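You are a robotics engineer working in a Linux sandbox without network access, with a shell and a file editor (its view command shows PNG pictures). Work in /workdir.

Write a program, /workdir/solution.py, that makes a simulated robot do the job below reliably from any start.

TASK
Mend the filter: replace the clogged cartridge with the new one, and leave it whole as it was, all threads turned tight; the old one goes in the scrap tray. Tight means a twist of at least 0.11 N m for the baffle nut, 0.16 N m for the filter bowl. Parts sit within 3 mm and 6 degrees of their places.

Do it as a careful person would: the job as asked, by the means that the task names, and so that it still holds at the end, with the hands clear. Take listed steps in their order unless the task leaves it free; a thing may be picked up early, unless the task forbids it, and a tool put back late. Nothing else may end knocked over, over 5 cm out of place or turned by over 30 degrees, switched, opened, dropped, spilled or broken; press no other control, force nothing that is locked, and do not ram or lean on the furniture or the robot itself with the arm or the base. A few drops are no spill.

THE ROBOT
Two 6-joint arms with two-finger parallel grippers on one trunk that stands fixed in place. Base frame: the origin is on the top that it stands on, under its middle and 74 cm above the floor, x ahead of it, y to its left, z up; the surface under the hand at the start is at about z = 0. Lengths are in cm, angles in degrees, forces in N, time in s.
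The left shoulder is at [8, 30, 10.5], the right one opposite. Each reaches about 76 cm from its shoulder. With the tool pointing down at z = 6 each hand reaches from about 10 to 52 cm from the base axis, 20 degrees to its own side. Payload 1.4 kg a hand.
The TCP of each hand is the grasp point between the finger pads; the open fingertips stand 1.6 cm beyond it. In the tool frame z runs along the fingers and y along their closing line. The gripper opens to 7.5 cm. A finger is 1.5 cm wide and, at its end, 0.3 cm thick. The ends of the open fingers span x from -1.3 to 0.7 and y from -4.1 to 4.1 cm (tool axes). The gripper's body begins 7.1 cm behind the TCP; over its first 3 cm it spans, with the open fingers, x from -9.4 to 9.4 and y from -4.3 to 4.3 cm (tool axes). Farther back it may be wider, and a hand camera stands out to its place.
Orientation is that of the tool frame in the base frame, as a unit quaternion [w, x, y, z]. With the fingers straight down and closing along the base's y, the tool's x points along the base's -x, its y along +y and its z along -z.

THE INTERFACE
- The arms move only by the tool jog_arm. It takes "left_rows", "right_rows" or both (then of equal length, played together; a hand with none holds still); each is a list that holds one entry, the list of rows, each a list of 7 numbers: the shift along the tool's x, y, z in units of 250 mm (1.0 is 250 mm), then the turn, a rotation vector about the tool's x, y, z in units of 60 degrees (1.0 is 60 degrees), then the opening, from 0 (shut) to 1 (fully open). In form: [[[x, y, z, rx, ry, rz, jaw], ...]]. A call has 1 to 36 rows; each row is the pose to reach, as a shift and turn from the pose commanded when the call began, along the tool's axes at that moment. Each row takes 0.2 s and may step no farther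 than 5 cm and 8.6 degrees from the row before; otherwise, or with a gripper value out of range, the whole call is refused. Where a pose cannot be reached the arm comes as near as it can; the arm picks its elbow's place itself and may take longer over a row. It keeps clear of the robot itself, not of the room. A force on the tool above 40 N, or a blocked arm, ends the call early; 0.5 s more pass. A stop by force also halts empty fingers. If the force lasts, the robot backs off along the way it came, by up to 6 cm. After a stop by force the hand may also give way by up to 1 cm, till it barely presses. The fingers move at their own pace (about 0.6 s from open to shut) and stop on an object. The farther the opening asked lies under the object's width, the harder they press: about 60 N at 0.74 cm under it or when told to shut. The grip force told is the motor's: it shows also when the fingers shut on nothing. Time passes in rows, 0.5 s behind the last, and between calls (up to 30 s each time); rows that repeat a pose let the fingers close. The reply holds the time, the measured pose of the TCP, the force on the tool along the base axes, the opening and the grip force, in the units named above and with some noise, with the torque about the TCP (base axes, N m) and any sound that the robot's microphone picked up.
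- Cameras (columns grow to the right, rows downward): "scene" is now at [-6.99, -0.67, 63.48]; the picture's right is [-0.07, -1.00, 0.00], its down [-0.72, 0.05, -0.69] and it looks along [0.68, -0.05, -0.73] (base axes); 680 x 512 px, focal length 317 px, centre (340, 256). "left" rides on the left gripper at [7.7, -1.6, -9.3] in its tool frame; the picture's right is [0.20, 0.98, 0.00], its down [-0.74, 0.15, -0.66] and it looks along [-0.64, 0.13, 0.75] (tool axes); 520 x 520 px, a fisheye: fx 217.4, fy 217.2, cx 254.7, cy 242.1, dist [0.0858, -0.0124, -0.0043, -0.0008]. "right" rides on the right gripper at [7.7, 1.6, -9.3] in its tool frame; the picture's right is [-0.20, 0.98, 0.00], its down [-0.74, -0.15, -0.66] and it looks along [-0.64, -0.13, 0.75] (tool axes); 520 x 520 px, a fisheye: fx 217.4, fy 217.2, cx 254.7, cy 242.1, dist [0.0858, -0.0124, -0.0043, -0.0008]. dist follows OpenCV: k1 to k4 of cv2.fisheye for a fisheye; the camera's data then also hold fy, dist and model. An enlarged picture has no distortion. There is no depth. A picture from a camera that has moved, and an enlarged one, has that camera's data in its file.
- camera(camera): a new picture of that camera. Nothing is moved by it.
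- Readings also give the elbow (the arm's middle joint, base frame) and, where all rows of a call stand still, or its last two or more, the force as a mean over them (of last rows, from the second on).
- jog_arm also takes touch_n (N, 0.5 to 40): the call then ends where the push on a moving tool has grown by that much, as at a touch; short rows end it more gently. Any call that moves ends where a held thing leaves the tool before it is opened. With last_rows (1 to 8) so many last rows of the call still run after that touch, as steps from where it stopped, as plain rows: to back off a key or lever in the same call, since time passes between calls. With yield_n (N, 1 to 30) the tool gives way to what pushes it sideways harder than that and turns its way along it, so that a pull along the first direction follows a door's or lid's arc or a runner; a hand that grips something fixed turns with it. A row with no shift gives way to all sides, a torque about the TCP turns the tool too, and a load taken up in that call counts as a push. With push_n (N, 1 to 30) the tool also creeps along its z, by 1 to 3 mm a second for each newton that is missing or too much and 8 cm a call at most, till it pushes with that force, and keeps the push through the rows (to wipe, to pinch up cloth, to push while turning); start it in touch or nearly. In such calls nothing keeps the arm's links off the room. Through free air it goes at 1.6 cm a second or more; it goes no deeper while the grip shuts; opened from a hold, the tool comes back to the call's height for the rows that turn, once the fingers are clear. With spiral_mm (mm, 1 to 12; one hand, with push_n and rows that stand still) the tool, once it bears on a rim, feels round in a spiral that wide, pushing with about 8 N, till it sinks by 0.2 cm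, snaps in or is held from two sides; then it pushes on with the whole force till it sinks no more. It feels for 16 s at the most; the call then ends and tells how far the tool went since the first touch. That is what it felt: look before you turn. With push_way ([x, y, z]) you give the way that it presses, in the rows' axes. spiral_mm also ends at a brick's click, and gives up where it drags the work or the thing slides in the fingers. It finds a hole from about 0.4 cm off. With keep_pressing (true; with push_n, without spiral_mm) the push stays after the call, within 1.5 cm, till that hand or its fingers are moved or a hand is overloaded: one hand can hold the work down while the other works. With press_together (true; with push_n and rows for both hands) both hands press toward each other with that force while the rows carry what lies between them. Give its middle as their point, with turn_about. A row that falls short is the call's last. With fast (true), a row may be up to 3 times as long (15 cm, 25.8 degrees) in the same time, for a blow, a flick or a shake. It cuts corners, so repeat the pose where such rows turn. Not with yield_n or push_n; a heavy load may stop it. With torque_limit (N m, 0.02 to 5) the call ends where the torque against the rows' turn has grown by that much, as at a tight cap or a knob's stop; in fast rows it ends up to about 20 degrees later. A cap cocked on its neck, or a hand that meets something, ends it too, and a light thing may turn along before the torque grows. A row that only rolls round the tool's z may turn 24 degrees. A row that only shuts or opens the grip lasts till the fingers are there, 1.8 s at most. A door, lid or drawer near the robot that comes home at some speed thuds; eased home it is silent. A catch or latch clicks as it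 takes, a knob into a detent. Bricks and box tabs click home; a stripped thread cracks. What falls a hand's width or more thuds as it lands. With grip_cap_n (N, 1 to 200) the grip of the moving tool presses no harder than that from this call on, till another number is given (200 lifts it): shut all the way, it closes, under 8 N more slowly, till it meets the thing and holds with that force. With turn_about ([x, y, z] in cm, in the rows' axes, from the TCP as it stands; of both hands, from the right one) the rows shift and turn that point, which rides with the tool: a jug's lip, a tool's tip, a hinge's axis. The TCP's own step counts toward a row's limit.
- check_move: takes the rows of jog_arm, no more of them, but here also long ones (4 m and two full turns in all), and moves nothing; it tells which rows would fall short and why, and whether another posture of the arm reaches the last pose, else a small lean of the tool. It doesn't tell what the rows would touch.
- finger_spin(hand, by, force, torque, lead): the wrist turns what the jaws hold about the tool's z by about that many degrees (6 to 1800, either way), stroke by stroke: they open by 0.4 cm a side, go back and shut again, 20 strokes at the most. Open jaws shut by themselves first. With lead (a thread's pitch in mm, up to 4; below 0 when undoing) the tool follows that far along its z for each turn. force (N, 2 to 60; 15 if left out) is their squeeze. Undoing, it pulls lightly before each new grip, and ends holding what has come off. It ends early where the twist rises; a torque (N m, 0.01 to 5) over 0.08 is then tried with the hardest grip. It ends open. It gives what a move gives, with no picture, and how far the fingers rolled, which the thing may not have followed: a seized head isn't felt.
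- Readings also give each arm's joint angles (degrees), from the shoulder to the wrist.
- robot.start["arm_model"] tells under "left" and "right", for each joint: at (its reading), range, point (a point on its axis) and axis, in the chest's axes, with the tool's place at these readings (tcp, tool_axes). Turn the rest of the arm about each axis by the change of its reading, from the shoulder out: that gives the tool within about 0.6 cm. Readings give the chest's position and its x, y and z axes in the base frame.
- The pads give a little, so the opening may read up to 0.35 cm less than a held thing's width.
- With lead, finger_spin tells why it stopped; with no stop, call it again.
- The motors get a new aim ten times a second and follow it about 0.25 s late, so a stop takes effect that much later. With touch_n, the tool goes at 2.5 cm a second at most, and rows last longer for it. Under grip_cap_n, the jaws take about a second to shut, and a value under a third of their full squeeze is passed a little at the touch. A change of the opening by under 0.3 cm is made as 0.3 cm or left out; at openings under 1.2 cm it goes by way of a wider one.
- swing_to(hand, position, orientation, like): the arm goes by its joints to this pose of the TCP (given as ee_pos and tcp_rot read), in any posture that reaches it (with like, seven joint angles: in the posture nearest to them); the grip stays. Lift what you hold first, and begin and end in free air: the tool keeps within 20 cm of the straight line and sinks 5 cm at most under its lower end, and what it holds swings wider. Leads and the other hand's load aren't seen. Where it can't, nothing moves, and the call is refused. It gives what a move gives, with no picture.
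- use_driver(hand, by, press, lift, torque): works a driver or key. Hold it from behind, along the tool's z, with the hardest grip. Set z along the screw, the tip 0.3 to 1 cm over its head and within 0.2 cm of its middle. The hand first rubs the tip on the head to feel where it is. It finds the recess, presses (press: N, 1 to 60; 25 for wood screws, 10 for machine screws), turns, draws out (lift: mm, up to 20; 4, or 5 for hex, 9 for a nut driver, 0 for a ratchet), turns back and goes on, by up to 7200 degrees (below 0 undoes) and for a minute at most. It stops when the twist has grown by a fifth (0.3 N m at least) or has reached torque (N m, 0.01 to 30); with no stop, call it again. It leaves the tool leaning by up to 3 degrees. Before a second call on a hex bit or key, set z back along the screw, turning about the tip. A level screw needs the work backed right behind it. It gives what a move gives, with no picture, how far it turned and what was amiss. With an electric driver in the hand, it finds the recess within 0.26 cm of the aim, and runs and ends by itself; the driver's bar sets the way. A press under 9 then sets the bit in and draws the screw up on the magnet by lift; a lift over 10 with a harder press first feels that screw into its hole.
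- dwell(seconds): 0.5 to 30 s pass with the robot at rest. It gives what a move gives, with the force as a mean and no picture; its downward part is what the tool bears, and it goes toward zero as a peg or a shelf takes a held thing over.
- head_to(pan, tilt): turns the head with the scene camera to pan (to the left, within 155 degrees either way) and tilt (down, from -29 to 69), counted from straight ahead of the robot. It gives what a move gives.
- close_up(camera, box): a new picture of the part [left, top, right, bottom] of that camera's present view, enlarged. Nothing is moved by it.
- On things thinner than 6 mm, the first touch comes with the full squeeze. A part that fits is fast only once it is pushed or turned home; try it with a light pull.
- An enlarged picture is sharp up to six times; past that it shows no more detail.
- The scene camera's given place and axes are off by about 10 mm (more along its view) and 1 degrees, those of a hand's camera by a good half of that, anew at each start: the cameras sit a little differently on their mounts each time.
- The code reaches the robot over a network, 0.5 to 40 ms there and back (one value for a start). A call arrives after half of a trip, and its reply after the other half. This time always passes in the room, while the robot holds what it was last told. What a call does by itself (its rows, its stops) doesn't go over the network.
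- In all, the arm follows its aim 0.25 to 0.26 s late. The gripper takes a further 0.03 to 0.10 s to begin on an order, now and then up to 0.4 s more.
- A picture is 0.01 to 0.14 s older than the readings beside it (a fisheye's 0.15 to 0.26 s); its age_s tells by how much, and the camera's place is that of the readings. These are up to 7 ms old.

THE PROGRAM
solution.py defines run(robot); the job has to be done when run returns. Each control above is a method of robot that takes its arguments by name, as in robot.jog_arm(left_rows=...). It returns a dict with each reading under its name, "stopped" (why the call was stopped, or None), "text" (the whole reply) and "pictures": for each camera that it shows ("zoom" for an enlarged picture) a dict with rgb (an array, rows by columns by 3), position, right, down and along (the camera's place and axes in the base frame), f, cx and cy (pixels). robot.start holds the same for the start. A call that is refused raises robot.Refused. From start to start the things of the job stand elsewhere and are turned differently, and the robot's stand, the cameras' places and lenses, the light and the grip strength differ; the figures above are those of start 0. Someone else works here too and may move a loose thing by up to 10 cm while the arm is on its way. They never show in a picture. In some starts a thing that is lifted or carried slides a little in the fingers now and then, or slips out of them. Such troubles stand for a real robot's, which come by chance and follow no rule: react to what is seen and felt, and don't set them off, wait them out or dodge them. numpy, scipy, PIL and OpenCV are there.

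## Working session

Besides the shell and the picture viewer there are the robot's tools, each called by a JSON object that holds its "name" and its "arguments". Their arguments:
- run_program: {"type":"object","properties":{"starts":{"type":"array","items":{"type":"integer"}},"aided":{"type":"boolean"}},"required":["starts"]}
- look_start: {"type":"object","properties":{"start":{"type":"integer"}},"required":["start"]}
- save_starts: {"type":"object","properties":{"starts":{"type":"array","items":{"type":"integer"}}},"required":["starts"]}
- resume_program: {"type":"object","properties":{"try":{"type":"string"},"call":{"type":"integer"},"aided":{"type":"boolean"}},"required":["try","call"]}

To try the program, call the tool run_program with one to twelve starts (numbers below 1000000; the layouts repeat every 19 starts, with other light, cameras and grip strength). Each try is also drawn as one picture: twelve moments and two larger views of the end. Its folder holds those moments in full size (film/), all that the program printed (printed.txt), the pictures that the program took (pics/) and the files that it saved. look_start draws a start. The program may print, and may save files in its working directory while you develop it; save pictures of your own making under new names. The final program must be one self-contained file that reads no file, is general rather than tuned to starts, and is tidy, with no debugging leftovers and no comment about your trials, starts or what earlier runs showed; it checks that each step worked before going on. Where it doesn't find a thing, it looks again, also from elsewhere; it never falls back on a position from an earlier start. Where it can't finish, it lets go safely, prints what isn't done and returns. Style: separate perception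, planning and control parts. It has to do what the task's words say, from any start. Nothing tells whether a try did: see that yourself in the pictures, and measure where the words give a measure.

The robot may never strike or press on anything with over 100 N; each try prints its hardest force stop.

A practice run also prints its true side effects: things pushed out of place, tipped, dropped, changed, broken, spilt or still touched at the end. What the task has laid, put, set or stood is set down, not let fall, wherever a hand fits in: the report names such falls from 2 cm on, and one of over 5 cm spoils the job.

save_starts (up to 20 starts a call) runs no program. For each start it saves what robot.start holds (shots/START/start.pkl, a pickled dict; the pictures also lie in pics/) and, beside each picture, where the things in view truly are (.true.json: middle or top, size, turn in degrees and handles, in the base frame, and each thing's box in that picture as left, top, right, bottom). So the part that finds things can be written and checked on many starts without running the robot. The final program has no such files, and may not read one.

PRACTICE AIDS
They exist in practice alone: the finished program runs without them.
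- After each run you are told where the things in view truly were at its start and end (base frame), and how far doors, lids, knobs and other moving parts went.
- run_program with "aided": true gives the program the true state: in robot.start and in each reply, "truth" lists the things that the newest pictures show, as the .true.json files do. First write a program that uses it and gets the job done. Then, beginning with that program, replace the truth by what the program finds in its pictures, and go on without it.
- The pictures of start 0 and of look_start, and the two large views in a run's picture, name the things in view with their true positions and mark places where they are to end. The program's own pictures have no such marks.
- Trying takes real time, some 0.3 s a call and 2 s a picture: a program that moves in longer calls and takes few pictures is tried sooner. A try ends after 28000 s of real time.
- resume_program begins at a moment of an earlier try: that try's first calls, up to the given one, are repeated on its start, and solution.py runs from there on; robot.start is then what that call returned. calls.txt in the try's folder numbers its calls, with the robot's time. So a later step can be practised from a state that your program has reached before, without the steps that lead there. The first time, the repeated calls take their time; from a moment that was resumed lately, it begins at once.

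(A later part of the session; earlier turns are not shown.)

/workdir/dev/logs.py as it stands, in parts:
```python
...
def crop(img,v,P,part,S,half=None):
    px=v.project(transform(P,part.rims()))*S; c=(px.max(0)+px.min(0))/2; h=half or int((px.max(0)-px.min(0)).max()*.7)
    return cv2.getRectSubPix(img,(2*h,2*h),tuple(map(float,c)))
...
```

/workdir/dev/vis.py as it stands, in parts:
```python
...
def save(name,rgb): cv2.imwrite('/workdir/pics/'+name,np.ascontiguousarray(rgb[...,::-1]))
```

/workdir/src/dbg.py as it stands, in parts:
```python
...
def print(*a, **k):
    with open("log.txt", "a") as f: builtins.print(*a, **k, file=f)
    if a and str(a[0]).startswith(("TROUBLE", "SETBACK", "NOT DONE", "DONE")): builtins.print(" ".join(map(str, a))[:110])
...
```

```bash
cd /workdir; cat src/f_job.py
```

```text
@dataclass(frozen=True)
class Thread:
    pitch: float
    turns: float
    torque: float       # N m to tighten it with, well above the least that counts as tight

    def lead(self, degrees):
        return self.pitch * degrees / 360


THREADS = {BOWL: Thread(0.2, 3, 0.28), NUT: Thread(0.1, 6, 0.2)}
STROKE = 120
NIPPLE = (13.5, 0.3, 1.6)       # the height, and the least and greatest width, of the bowl's drain nipple
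TRIES = 4


def rest_height(part):
    """The height of a part's foot when it is laid on the filter and not yet screwed down."""
    thread = THREADS.get(part)
    return part.seat + (thread.pitch * thread.turns if thread else 0.0)


class Job:
    """The steps of the job, each with its check."""

    def __init__(self, robot):
        self.link = Link(robot)
        self.scene = Scene()
        self.hands = {}
        self.active = None
        self.is_latched = True

    # ---- getting about

    def prepare(self):
        view = View(self.link.robot.start["pictures"]["scene"])
        pan, tilt = self.link.readings["head pan, tilt"]
        for turn in (10, -10, 0, None):
            self.board = find_board(view)
            if self.board is not None:
                break
            if turn is None:
                raise Trouble("the service board is not to be seen")
            self.link.call("head_to", pan=pan + turn, tilt=tilt + 5)
            view = View(self.link.picture("scene"))
        self.scene_error = inverse(view.told) @ self.board @ view.pose
        self.hands = {side: Hand(self.link, side, self.board) for side in ("left", "right")}
        self.planner = Planner(self.scene, {side: hand.arm for side, hand in self.hands.items()})
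        for hand in reversed(self.hands.values()):
            self.calibrate(hand)
        view.board_colour = view.measure_board_colour()
        for thing in (TRAY, NEW):
            self.find(thing, view)

    def calibrate(self, hand):
        """Finds the camera's place on the hand, then the hand's place over the board."""
        sign = 1 if hand.side == "left" else -1
        hand.move(tool_pose(hand.pose()[:3, 3] + (-3, 0, 8), 0, 25))
        for yaw, lean in ((0, 60), (25, 60), (-25, 45), (0, 25), (-25, 25)):
            hand.move(tool_pose(transform(hand.from_base, (37, sign * 30, 30)), sign * yaw, lean))
            if hand.calibrate_mount():
                break
        self.use(hand)
        for x, y, yaw in ((-13, 15, 0), (-10, 10, -20), (-13, 8, 0), (-8, 15, -30)):
            hand.move(tool_pose((x, sign * y, 18), sign * yaw, 18))
            hand.look()
            if hand.error.fixes:
                return
        raise Trouble(f"the {hand.side} camera does not see the board")

    def use(self, hand):
        """Sends the hand that worked last out of the way, unless it is this one."""
        if self.active not in (hand, None):
            idle = self.active
            sign = 1 if idle.side == "left" else -1
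            self.travel(idle, tool_pose(transform(idle.from_base, (30, sign * 37, 23)), 0, 28))
        self.active = hand

    def travel(self, hand, goal):
        for _ in range(2):
            if not hand.move(*self.scene.route(hand.shape(), hand.pose(), goal))["stopped"]:
                return
            hand.move(raised(hand.pose(), 2))
        raise Setback(f"the {hand.side} hand met something on its way")

    # ---- finding things

    def scene_view(self):
        view = View(self.link.picture("scene"))
        view.pose = expected = inverse(self.board) @ view.told @ self.scene_error
        if locate_camera(view, 8) is None:
            view.pose = expected
        view.board_colour = view.measure_board_colour()
        return view

    def lookouts(self):
        """Views of the board from one place after another."""
        self.use(None)
        yield self.scene_view()
        for (side, sign), x in product((("left", 1), ("right", -1)), (0, -10)):
            hand = self.hands[side]
            self.use(hand)
            spot = np.array([x, sign * 13, 19])
            self.travel(hand, tool_pose(spot, hand.arm.heading(spot), 28))
            yield hand.look()

    def search(self, thing, view):
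        """Looks for a thing all over a view and notes where it is."""
        step = 1.0 if thing is TRAY else 0.5
        spots = plane_grid((0, 0), 13, 28, BOARD_TOP, step).reshape(-1, 3)
        spots = spots[np.abs(spots[:, :2]).max(axis=1) > 2.5 + min(thing.radius, 3)]
        spots[np.any(np.abs(spots[:, :2]) > BOARD_HALF, axis=1), 2] = 0
        if thing is not TRAY:
            spots = np.vstack([spots, np.arange(thing.seat, self.scene.top() + 0.2, 0.2)[:, None] * UP])
        stances = [upright((0, 0, 0), yaw) for yaw in (range(0, 180, 15) if thing is TRAY else [0])]
        place, score = search_part(view, thing, stances, spots)
        debug_fit("search", self, thing, place, score, view)
        if score > thing.score:
            self.scene.places[thing] = place
        return score > thing.score

    def find(self, thing, view):
        if not any(self.search(thing, view) for view in chain([view], self.lookouts())):
            raise Trouble(f"the {thing.name} is not to be found")

    def confirm(self, thing, hand, view=None):
        """Checks that a thing is where it is expected, and takes note of any small offset."""
        view, expected = view or hand.look(), self.scene.places[thing]
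        place, score = fit_part(view, thing, expected, level_spans(thing, expected, 1.0))
        debug_fit("confirm", self, thing, place, score, view)
        if score < thing.score:
            return False
        if self.scene.is_mounted(thing):
            hand.correct(*(transform(matrix, thing.hold * UP) for matrix in (place, expected)))
        else:
            self.scene.places[thing] = place
        return True

    def check_hold(self, hand):
        """Looks how the held part sits in the fingers, in case it has slid."""
        record("holdfish", self, hand.look(), part=hand.load.name, expected=hand.pose() @ hand.hold, tool=hand.pose())
        part, view = hand.load, hand.view(HOLD_BOX)
        expected = hand.pose() @ hand.hold
        place, score = fit_part(view, part, expected, (1, 0.25, 1.2, 2, 20, 0), (0, 0, part.hold), edges=0.85)
        debug_hold(self, hand, view, expected, place, score)

    # ---- taking and leaving parts

    def hover_pose(self, part, tool):
        """The tool pose raised so that the open fingers clear the part, or the whole filter."""
        top = self.scene.top() if self.scene.is_mounted(part) else self.scene.foot(part)[2] + part.height
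        return raised(tool, top + HOVER + 1.7 - tool[2, 3])

    def reach_for(self, part, destination):
        """Brings the open fingers of a fitting hand round the part; returns that hand and the hold."""
        for _ in range(5):
            foot = self.scene.foot(part)
            merit, side, lean = self.planner.choose(part, [foot] if destination is None else [foot, destination])
            if merit < -0.3:
                raise Trouble(f"no hand can get at the {part.name}")
            hand, hold = self.hands[side], nominal_hold(part, lean)
            yaw = self.planner.best_yaw(side, part, hold, foot)[1]
            debug("PLAN", part.name, side, "lean", lean, "yaw %.0f merit %.2f" % (yaw, merit))
            self.use(hand)
            hand.opening = opening_for(part)
            self.travel(hand, self.hover_pose(part, holding(hold, foot, yaw)))
            view = hand.look()
            if self.confirm(part, hand, view):
                tool = holding(hold, self.scene.foot(part), yaw)
                hand.settle(self.hover_pose(part, tool), 0.15)
                if not hand.approach(tool):
                    if self.scene.is_mounted(part):
                        self.confirm(part, hand)
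                    if hand.settle(tool) < 0.35:
                        return hand, hold
                hand.move(self.hover_pose(part, tool), stride=1.2)
            else:
                self.locate(part, view)
            self.planner.failures.append((side, foot, yaw))
        raise Trouble(f"the fingers do not get round the {part.name}")

    def locate(self, part, view):
        """Finds a part that is not where it should be."""
        self.scene.places.pop(part, None)
        self.find(part, view)

    def lift(self, hand):
        """Takes the held part up from where it stands, and clear of the filter if it is on it."""
        self.scene.places.pop(hand.load, None)
        height = self.scene.top() - hand.foot()[2] if is_on_axis(hand.foot()) else 0
        hand.move(raised(hand.pose(), max(height, 0) + HOVER), stride=0.8)

    def withdraw(self, hand, part):
        hand.release(opening_for(part))
        hand.move(max(hand.pose(), self.hover_pose(part, hand.pose()), key=lambda tool: tool[2, 3]), stride=1.2)

    def set_down(self, hand):
        """Stands the held part on a free spot of the board, or the clogged cartridge in the tray."""
        part = hand.load
        foot = self.planner.tray_spot() if part is OLD else self.planner.parking_spot(hand.side, part, hand.hold)
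        yaw = self.planner.best_yaw(hand.side, part, hand.hold, foot)[1]
        self.travel(hand, holding(hand.hold, foot + (HOVER + 2.5 * (part is OLD)) * UP, yaw))
        self.check_hold(hand)
        if part is OLD:
            view = hand.look()
            view.hide(transform(hand.pose() @ hand.hold, part.rims()))
            if not self.confirm(TRAY, hand, view):
                self.find(TRAY, view)
                self.use(hand)
                yaw = self.planner.best_yaw(hand.side, part, hand.hold, self.planner.tray_spot())[1]
                self.travel(hand, holding(hand.hold, self.planner.tray_spot() + (HOVER + 2.5) * UP, yaw))
            foot = self.planner.tray_spot()
        hand.settle(holding(hand.hold, (*foot[:2], hand.foot()[2]), yaw), 0.2)
        if not hand.approach(holding(hand.hold, foot + 0.3 * UP, yaw)):
            hand.creep(holding(hand.hold, foot - 0.8 * UP, yaw))
        debug("set down at %.2f" % (hand.foot()[2] - foot[2]))
        self.scene.places[part] = upright((*hand.foot()[:2], foot[2]), yaw_of(hand.pose() @ hand.hold))
        self.withdraw(hand, part)
        self.confirm(part, hand)

    def comes_off(self, hand):
        """Lifts the held part a little and looks whether the filter's head stays down."""
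        before, start = hand.look(), hand.pose()
        hand.move(raised(start, 1.0), stride=0.25)
        if hand.pose()[2, 3] < start[2, 3] + 0.85:
            hand.move(raised(start, 1.0), stride=0.25)
        rise = head_rise(before, hand.look())
        debug_rise(self, rise)
        if rise > 0.25:
            hand.move(start, stride=0.15)
        return rise <= 0.25

    def take_off(self, part):
        """Takes the outermost part off the filter and parks it, or leaves it in the tray."""
        if not self.scene.is_mounted(part) and (part is not OLD or self.scene.is_scrapped(part)):
            return
        if self.is_latched:
            self.unlatch_guard()
        hand, hold = self.reach_for(part, self.planner.tray_spot() if part is OLD else None)
        if part in THREADS:
            self.unscrew(hand, part, hold)
        else:
            hand.grasp(part, self.scene.places[part])
            if self.scene.is_mounted(part) and not self.comes_off(hand):
                self.is_latched = part is GUARD
                raise Setback(f"the {part.name} does not come off")
        self.lift(hand)
        self.set_down(hand)

    def put_on(self, part):
        """Fetches a part, sets it on the filter and makes it fast."""
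        hand, hold = self.reach_for(part, rest_height(part) * UP)
        hand.grasp(part, self.scene.places[part])
        if not self.scene.is_mounted(part) or self.scene.foot(part)[2] > rest_height(part) + 0.3:
            self.lift(hand)
            self.check_hold(hand)
            yaw = hand.arm.heading(np.zeros(3))
            if part is GUARD:
                yaw = np.clip(yaw_of(inverse(hand.hold)), yaw - STROKE / 2, yaw + STROKE / 2)
            self.travel(hand, holding(hand.hold, (self.scene.top() + HOVER) * UP, yaw))
            self.check_hold(hand)
            self.seat(hand, yaw)
        if part in THREADS:
            self.screw_on(hand, hold)
        elif part is GUARD:
            self.click_on(hand)
        self.scene.places[part] = upright(part.seat * UP)
        self.withdraw(hand, part)
        self.confirm(part, hand)

    def touch_down(self, hand, offset, yaw):
        """Lowers the held part over the filter till it bears; returns how far above its place it then is."""
        rest = offset + rest_height(hand.load) * UP
        hand.settle(holding(hand.hold, offset + hand.foot()[2] * UP, yaw), 0.05)
        if hand.foot()[2] < rest[2] + 1.3 or not hand.approach(holding(hand.hold, rest + 1.1 * UP, yaw)):
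            hand.creep(holding(hand.hold, rest - 0.8 * UP, yaw))
        debug_seat(self, hand, offset, yaw, rest[2])
        return hand.foot()[2] - rest[2]

    def seat(self, hand, yaw):
        """Lowers the held part into its place, trying a little aside where it catches."""
        part, low_enough = hand.load, 0.45
        if part is NUT:     # it sinks so little that the stud's top is felt first, for comparison
            low_enough = self.touch_down(hand, 0.5 * hand.pose()[:3, 1] * (1, 1, 0), yaw) - 0.3
            hand.move(raised(hand.pose(), 0.5), stride=0.3)
        for offset in seating_offsets(yaw):
            height = self.touch_down(hand, offset, yaw)
            if height < low_enough:
                self.scene.places[part] = upright(rest_height(part) * UP)
                return
            if height < 1.5:
                low_enough = max(low_enough, height - 0.4)
            hand.move(raised(hand.pose(), 0.5), stride=0.3)
        raise Setback(f"the {part.name} does not go on")

    # ---- threads

    def turn(self, hand, hold, yaw, foot, **options):
        """Turns the tool about the filter's axis to a yaw, while the part's foot goes to a height."""
        start = np.array([yaw_of(hand.pose()), (hand.pose() @ hold)[2, 3]])
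        steps = np.linspace(start, (yaw, foot), int(abs(yaw - start[0]) / 7) + 2)[1:]
        return hand.move(*[holding(hold, z * UP, angle) for angle, z in steps], **options)

    def regrip(self, hand, part, hold, yaw, look):
        hand.release(part.width + 1.2)
        self.turn(hand, hold, yaw, self.scene.foot(part)[2])
        if look:
            self.confirm(part, hand)
            hand.settle(holding(hold, self.scene.foot(part), yaw))
        hand.grasp(part, self.scene.places[part])

    def threaded(self, part, degrees):
        """The height of the part's foot after it is undone by so many more degrees."""
        return np.clip(self.scene.foot(part)[2] + THREADS[part].lead(degrees), part.seat, rest_height(part))

    def unscrew(self, hand, part, hold):
        """Turns the part off its thread stroke by stroke and ends holding it."""
        thread, middle = THREADS[part], hand.arm.heading(np.zeros(3))
        due = (rest_height(part) - self.scene.foot(part)[2]) / thread.lead(1) + 120
        for stroke in range(int(6 * thread.turns) + 6):
            self.regrip(hand, part, hold, middle - STROKE / 2, look=stroke % 6 < 2)
            is_last = due <= STROKE / 2
            sweep = STROKE / 2 if is_last else STROKE
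            foot = self.threaded(part, sweep)
            self.turn(hand, hold, middle - STROKE / 2 + sweep, foot)
            self.scene.places[part] = upright(foot * UP)
            due -= sweep
            if stroke % 6 == 0:
                hand.look()
            if is_last:
                if self.comes_off(hand):
                    return
                due = 300
        raise Trouble(f"the {part.name} does not come off its thread")

    def screw_on(self, hand, hold):
        """Turns the held part down its thread till it is tight."""
        part, middle = hand.load, hand.arm.heading(np.zeros(3))
        thread, drag = THREADS[part], []
        for stroke in range(int(3 * thread.turns) + 6):
            if stroke:
                self.regrip(hand, part, hold, middle + STROKE / 2, look=stroke % 6 == 1)
            start, grip = yaw_of(hand.pose()), hold if stroke else hand.hold
            reply = self.turn(hand, grip, middle - STROKE / 2, self.threaded(part, -STROKE) - 0.05,
                              torque_limit=thread.torque / 2)
            twist = hand.reading("torque")[2]
            if drag and (reply["stopped"] or twist - np.median(drag) > thread.torque / 2):
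                if self.tighten(hand, grip, middle - STROKE / 2 - 10, np.median(drag) + thread.torque):
                    debug("TIGHT", part.name, "stroke", stroke, "+%.0f" % (start - yaw_of(hand.pose())), "Tz", hand.reading("torque")[2], "drag %.2f" % np.median(drag))
                    return
            else:
                drag.append(twist)
            self.scene.places[part] = upright(self.threaded(part, yaw_of(hand.pose()) - start) * UP)
            if stroke == 0:
                hand.look()
        raise Trouble(f"the {part.name} does not get tight")

    @staticmethod
    def tighten(hand, hold, last_yaw, twist):
        """Turns on in small steps till the wrist feels this twist; false if the stroke ends first."""
        foot = (hand.pose() @ hold)[2, 3]
        for yaw in np.arange(yaw_of(hand.pose()) - 3, last_yaw, -3):
            hand.move(holding(hold, foot * UP, yaw), loaded=True)
            if hand.reading("torque")[2] > twist:
                return True
        return False

    # ---- the guard's catch

    def close_in(self, hand, grip, standoff):
        """Brings a hand from the side to a grip on the filter; false if it meets something first."""
        self.travel(hand, raised(grip @ pose((0, 0, -standoff - 3)), 4))
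        self.confirm(GUARD, hand)
        hand.move(raised(grip @ pose((0, 0, -standoff)), 1))
        self.confirm(GUARD, hand)
        if hand.approach(grip):
            return False
        self.confirm(GUARD, hand)
        return hand.settle(grip, 0.1) < 0.4

    def back_out(self, hand, opening):
        hand.release(opening)
        hand.move(raised(hand.pose() @ pose((0, 0, -5)), 1), raised(hand.pose() @ pose((0, 0, -7)), 4))

    def unlatch_guard(self):
        """One hand holds the filter down by its nipple while the other pulls the guard out of its catch."""
        puller, holder = self.hands["left"], self.hands["right"]
        self.use(holder)
        holder.opening, puller.opening = 3.0, FULL_OPENING
        if (self.close_in(holder, tool_pose(NIPPLE[0] * UP, 110, 72) @ pose((0, 0, -0.3)), 3)
                and NIPPLE[1] < holder.set_jaws(0, 25) < NIPPLE[2]):
            if self.close_in(puller, tool_pose((GUARD.seat + 4.5) * UP, -70, 58), 5):
                puller.set_jaws(0)
                self.is_latched = not self.pull_apart(puller, holder)
            self.back_out(puller, FULL_OPENING)
        self.back_out(holder, 3.0)
        if self.is_latched:
            self.active = puller
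            self.use(holder)
            raise Setback("the bowl guard does not come out of its catch")

    def pull_apart(self, puller, holder):
        """Pulls harder and harder, then eases off; true if the catch was heard to give."""
        grips = {hand: hand.read_pose() for hand in (puller, holder)}
        for pull in np.arange(4, 45, 2):
            reply = self.link.jog({puller: [puller.pressing(grips[puller], -pull)],
                                   holder: [holder.pressing(grips[holder], min(pull + 1, 33))]})
            if "heard: pop" in reply["text"] or reply["stopped"]:
                break
        debug("PULL", pull, "heard: pop" in reply["text"])
        self.link.jog({hand: [nudged(hand.aim, difference(grip, hand.aim) * k / 10) for k in range(1, 11)]
                       for hand, grip in grips.items()})
        return "heard: pop" in reply["text"]

    def click_on(self, hand):
        """Presses the guard down, harder and harder, till its catch is heard."""
        hand.set_jaws(0)
        start = hand.aim = hand.read_pose()
        for push in np.arange(3, 50, 2):
            reply = self.link.jog({hand: [hand.pressing(start, push)]})
            if "heard: snap" in reply["text"] or reply["stopped"]:
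                break
        debug("CLICK", push, "heard: snap" in reply["text"])
        self.link.jog({hand: line(hand.aim, start, 0.2)})
        if "heard: snap" not in reply["text"]:
            raise Setback("the bowl guard does not click on")

    # ---- setbacks

    def recover(self, part):
        """Frees the hand after a setback and finds out where the part is now."""
        hand = self.active
        if hand is None or self.is_latched and hand.load is None:
            return
        if hand.load and part not in self.scene.places:
            self.lift(hand)
            self.set_down(hand)
        elif part in self.scene.places:
            self.withdraw(hand, part)
        else:
            debug_trouble(self, "lost " + part.name, "SETBACK")
            hand.release(opening_for(part))
            hand.move(raised(hand.pose(), max(part.height, 3)), stride=1.2)
            self.locate(part, hand.look())

    def persist(self, step, part):
        """Does a step, and after a setback does it again."""
        for tries_left in reversed(range(TRIES)):
            try:
                debug_step(self, step.__name__, part)
                return step(part)
            except Setback as setback:
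                debug_trouble(self, setback, "SETBACK")
                if not tries_left:
                    raise
                self.recover(part)


def run(robot):
    job = Job(robot)
    debug_begin(job)
    try:
        job.prepare()
        for part in (GUARD, BOWL, NUT, OLD):
            job.persist(job.take_off, part)
        for part in (NEW, NUT, BOWL, GUARD):
            job.persist(job.put_on, part)
        job.use(None)
        debug_step(job, "end", None)
    except Trouble as trouble:
        debug_trouble(job, trouble, "TROUBLE")
```

```bash
cd /workdir; ls runs/032_start23 runs/032_start23/film runs/032_start23/pics; cat runs/032_start23/calls.txt | sed -n 50,90p | cut -c1-160
```

```text
runs/032_start23:
calls.txt
film
film.png
log.pkl
log.txt
pics
printed.txt
solution.py

runs/032_start23/film:
00_0s.png
01_15s.png
02_29s.png
03_43s.png
04_55s.png
05_69s.png
06_88s.png
07_93s.png
08_103s.png
09_108s.png
10_125s.png
11_125s.png

runs/032_start23/pics:
000_left.json
000_left.png
000_right.json
000_right.png
000_scene.json
000_scene.png
003_zoom.json
003_zoom.png
006_right.json
006_right.png
009_zoom.json
009_zoom.png
013_left.json
013_left.png
018_right.json
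018_right.png
020_right.json
020_right.png
022_right.json
022_right.png
029_left.json
029_left.png
031_left.json
031_left.png
033_left.json
033_left.png
051_left.json
051_left.png
056_left.json
056_left.png
061_left.json
061_left.png
063_left.json
063_left.png
068_left.json
068_left.png
069_scene.json
069_scene.png
070_left.json
070_left.png
071_scene.json
071_scene.png
074_left.json
074_left.png
077_scene.json
077_scene.png
080_left.json
080_left.png
082_left.json
082_left.png
086_right.json
086_right.png
089_right.json
089_right.png
090_right.json
090_right.png
091_scene.json
091_scene.png
50 84.3 s jog_arm
51 84.3 s camera
52 87.5 s jog_arm
53 93.2 s jog_arm
54 93.2 s camera
55 93.3 s camera
56 93.3 s camera
57 93.4 s camera
58 94.6 s jog_arm
59 96.5 s jog_arm
60 96.5 s camera
61 102.7 s jog_arm
62 102.7 s camera
63 108.2 s jog_arm
64 108.3 s camera
65 111.4 s jog_arm
66 111.4 s camera
67 116.8 s jog_arm
68 121.4 s jog_arm
69 121.4 s camera
70 124.5 s jog_arm
71 124.5 s camera
72 125.0 s camera
73 125.1 s camera
```

View /workdir/runs/032_start23/film.png

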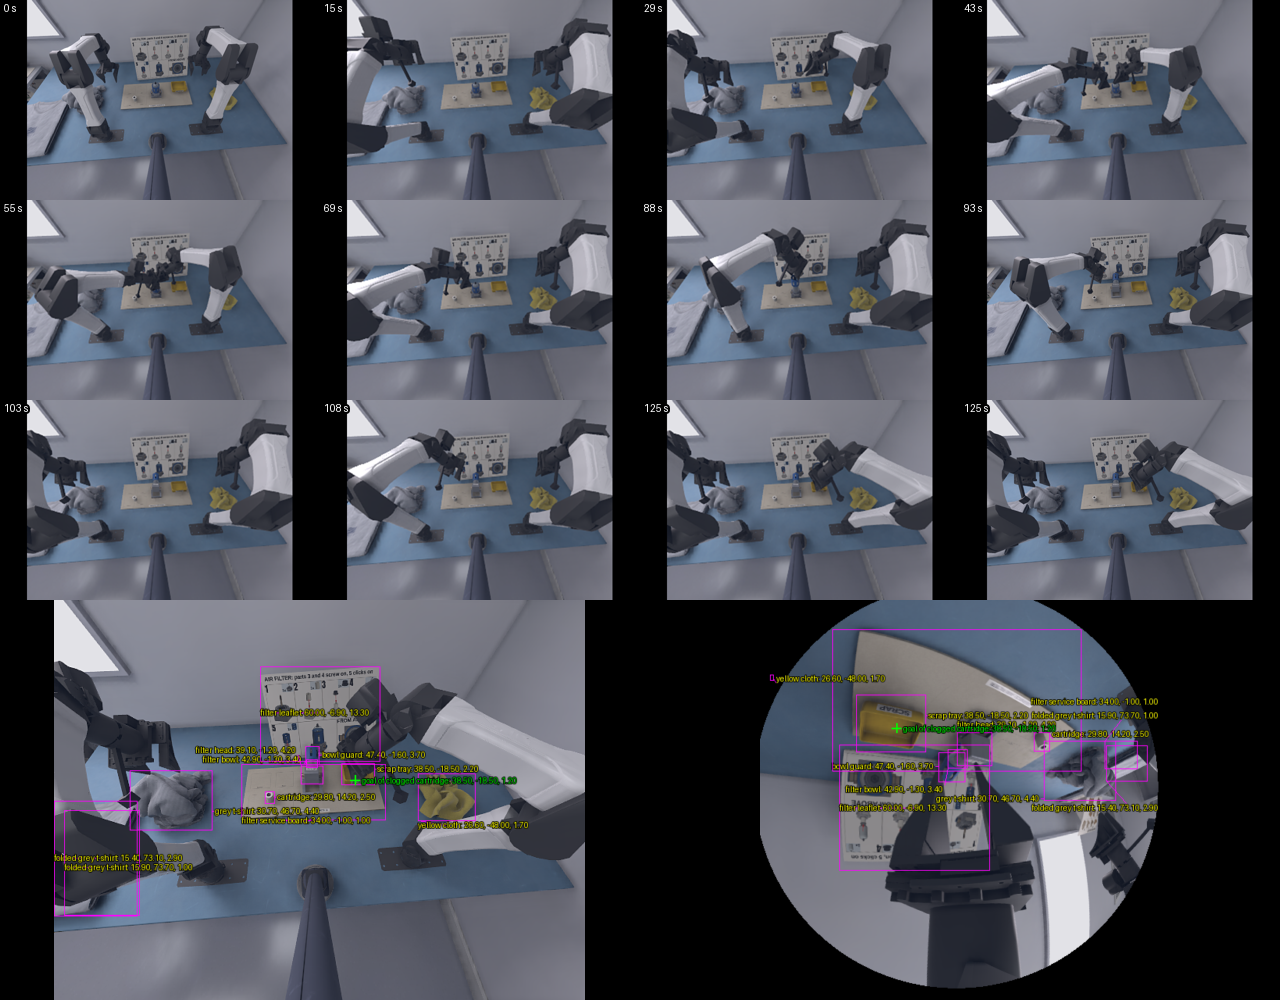

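```bash
cd /workdir; python3 -c "
from PIL import Image
import glob
fs=['runs/032_start23/film/05_69s.png','runs/032_start23/film/06_88s.png','runs/032_start23/film/07_93s.png']
ims=[Image.open(f) for f in fs]
print([i.size for i in ims])
W=Image.new('RGB',(1500,1020))
for k,i in enumerate(ims):
    w,h=i.size
    W.paste(i.crop((int(w*0.35),int(h*0.15),int(w*0.7),int(h*0.62))).resize((500,500),Image.LANCZOS),(500*k,0))
for k,f in enumerate(['063_left','068_left','070_left']):
    W.paste(Image.open('runs/032_start23/pics/%s.png'%f).resize((500,500)),(500*k,510))
W.save('pics/m.png')
"
```

```text
[(640, 400), (640, 400), (640, 400)]
```

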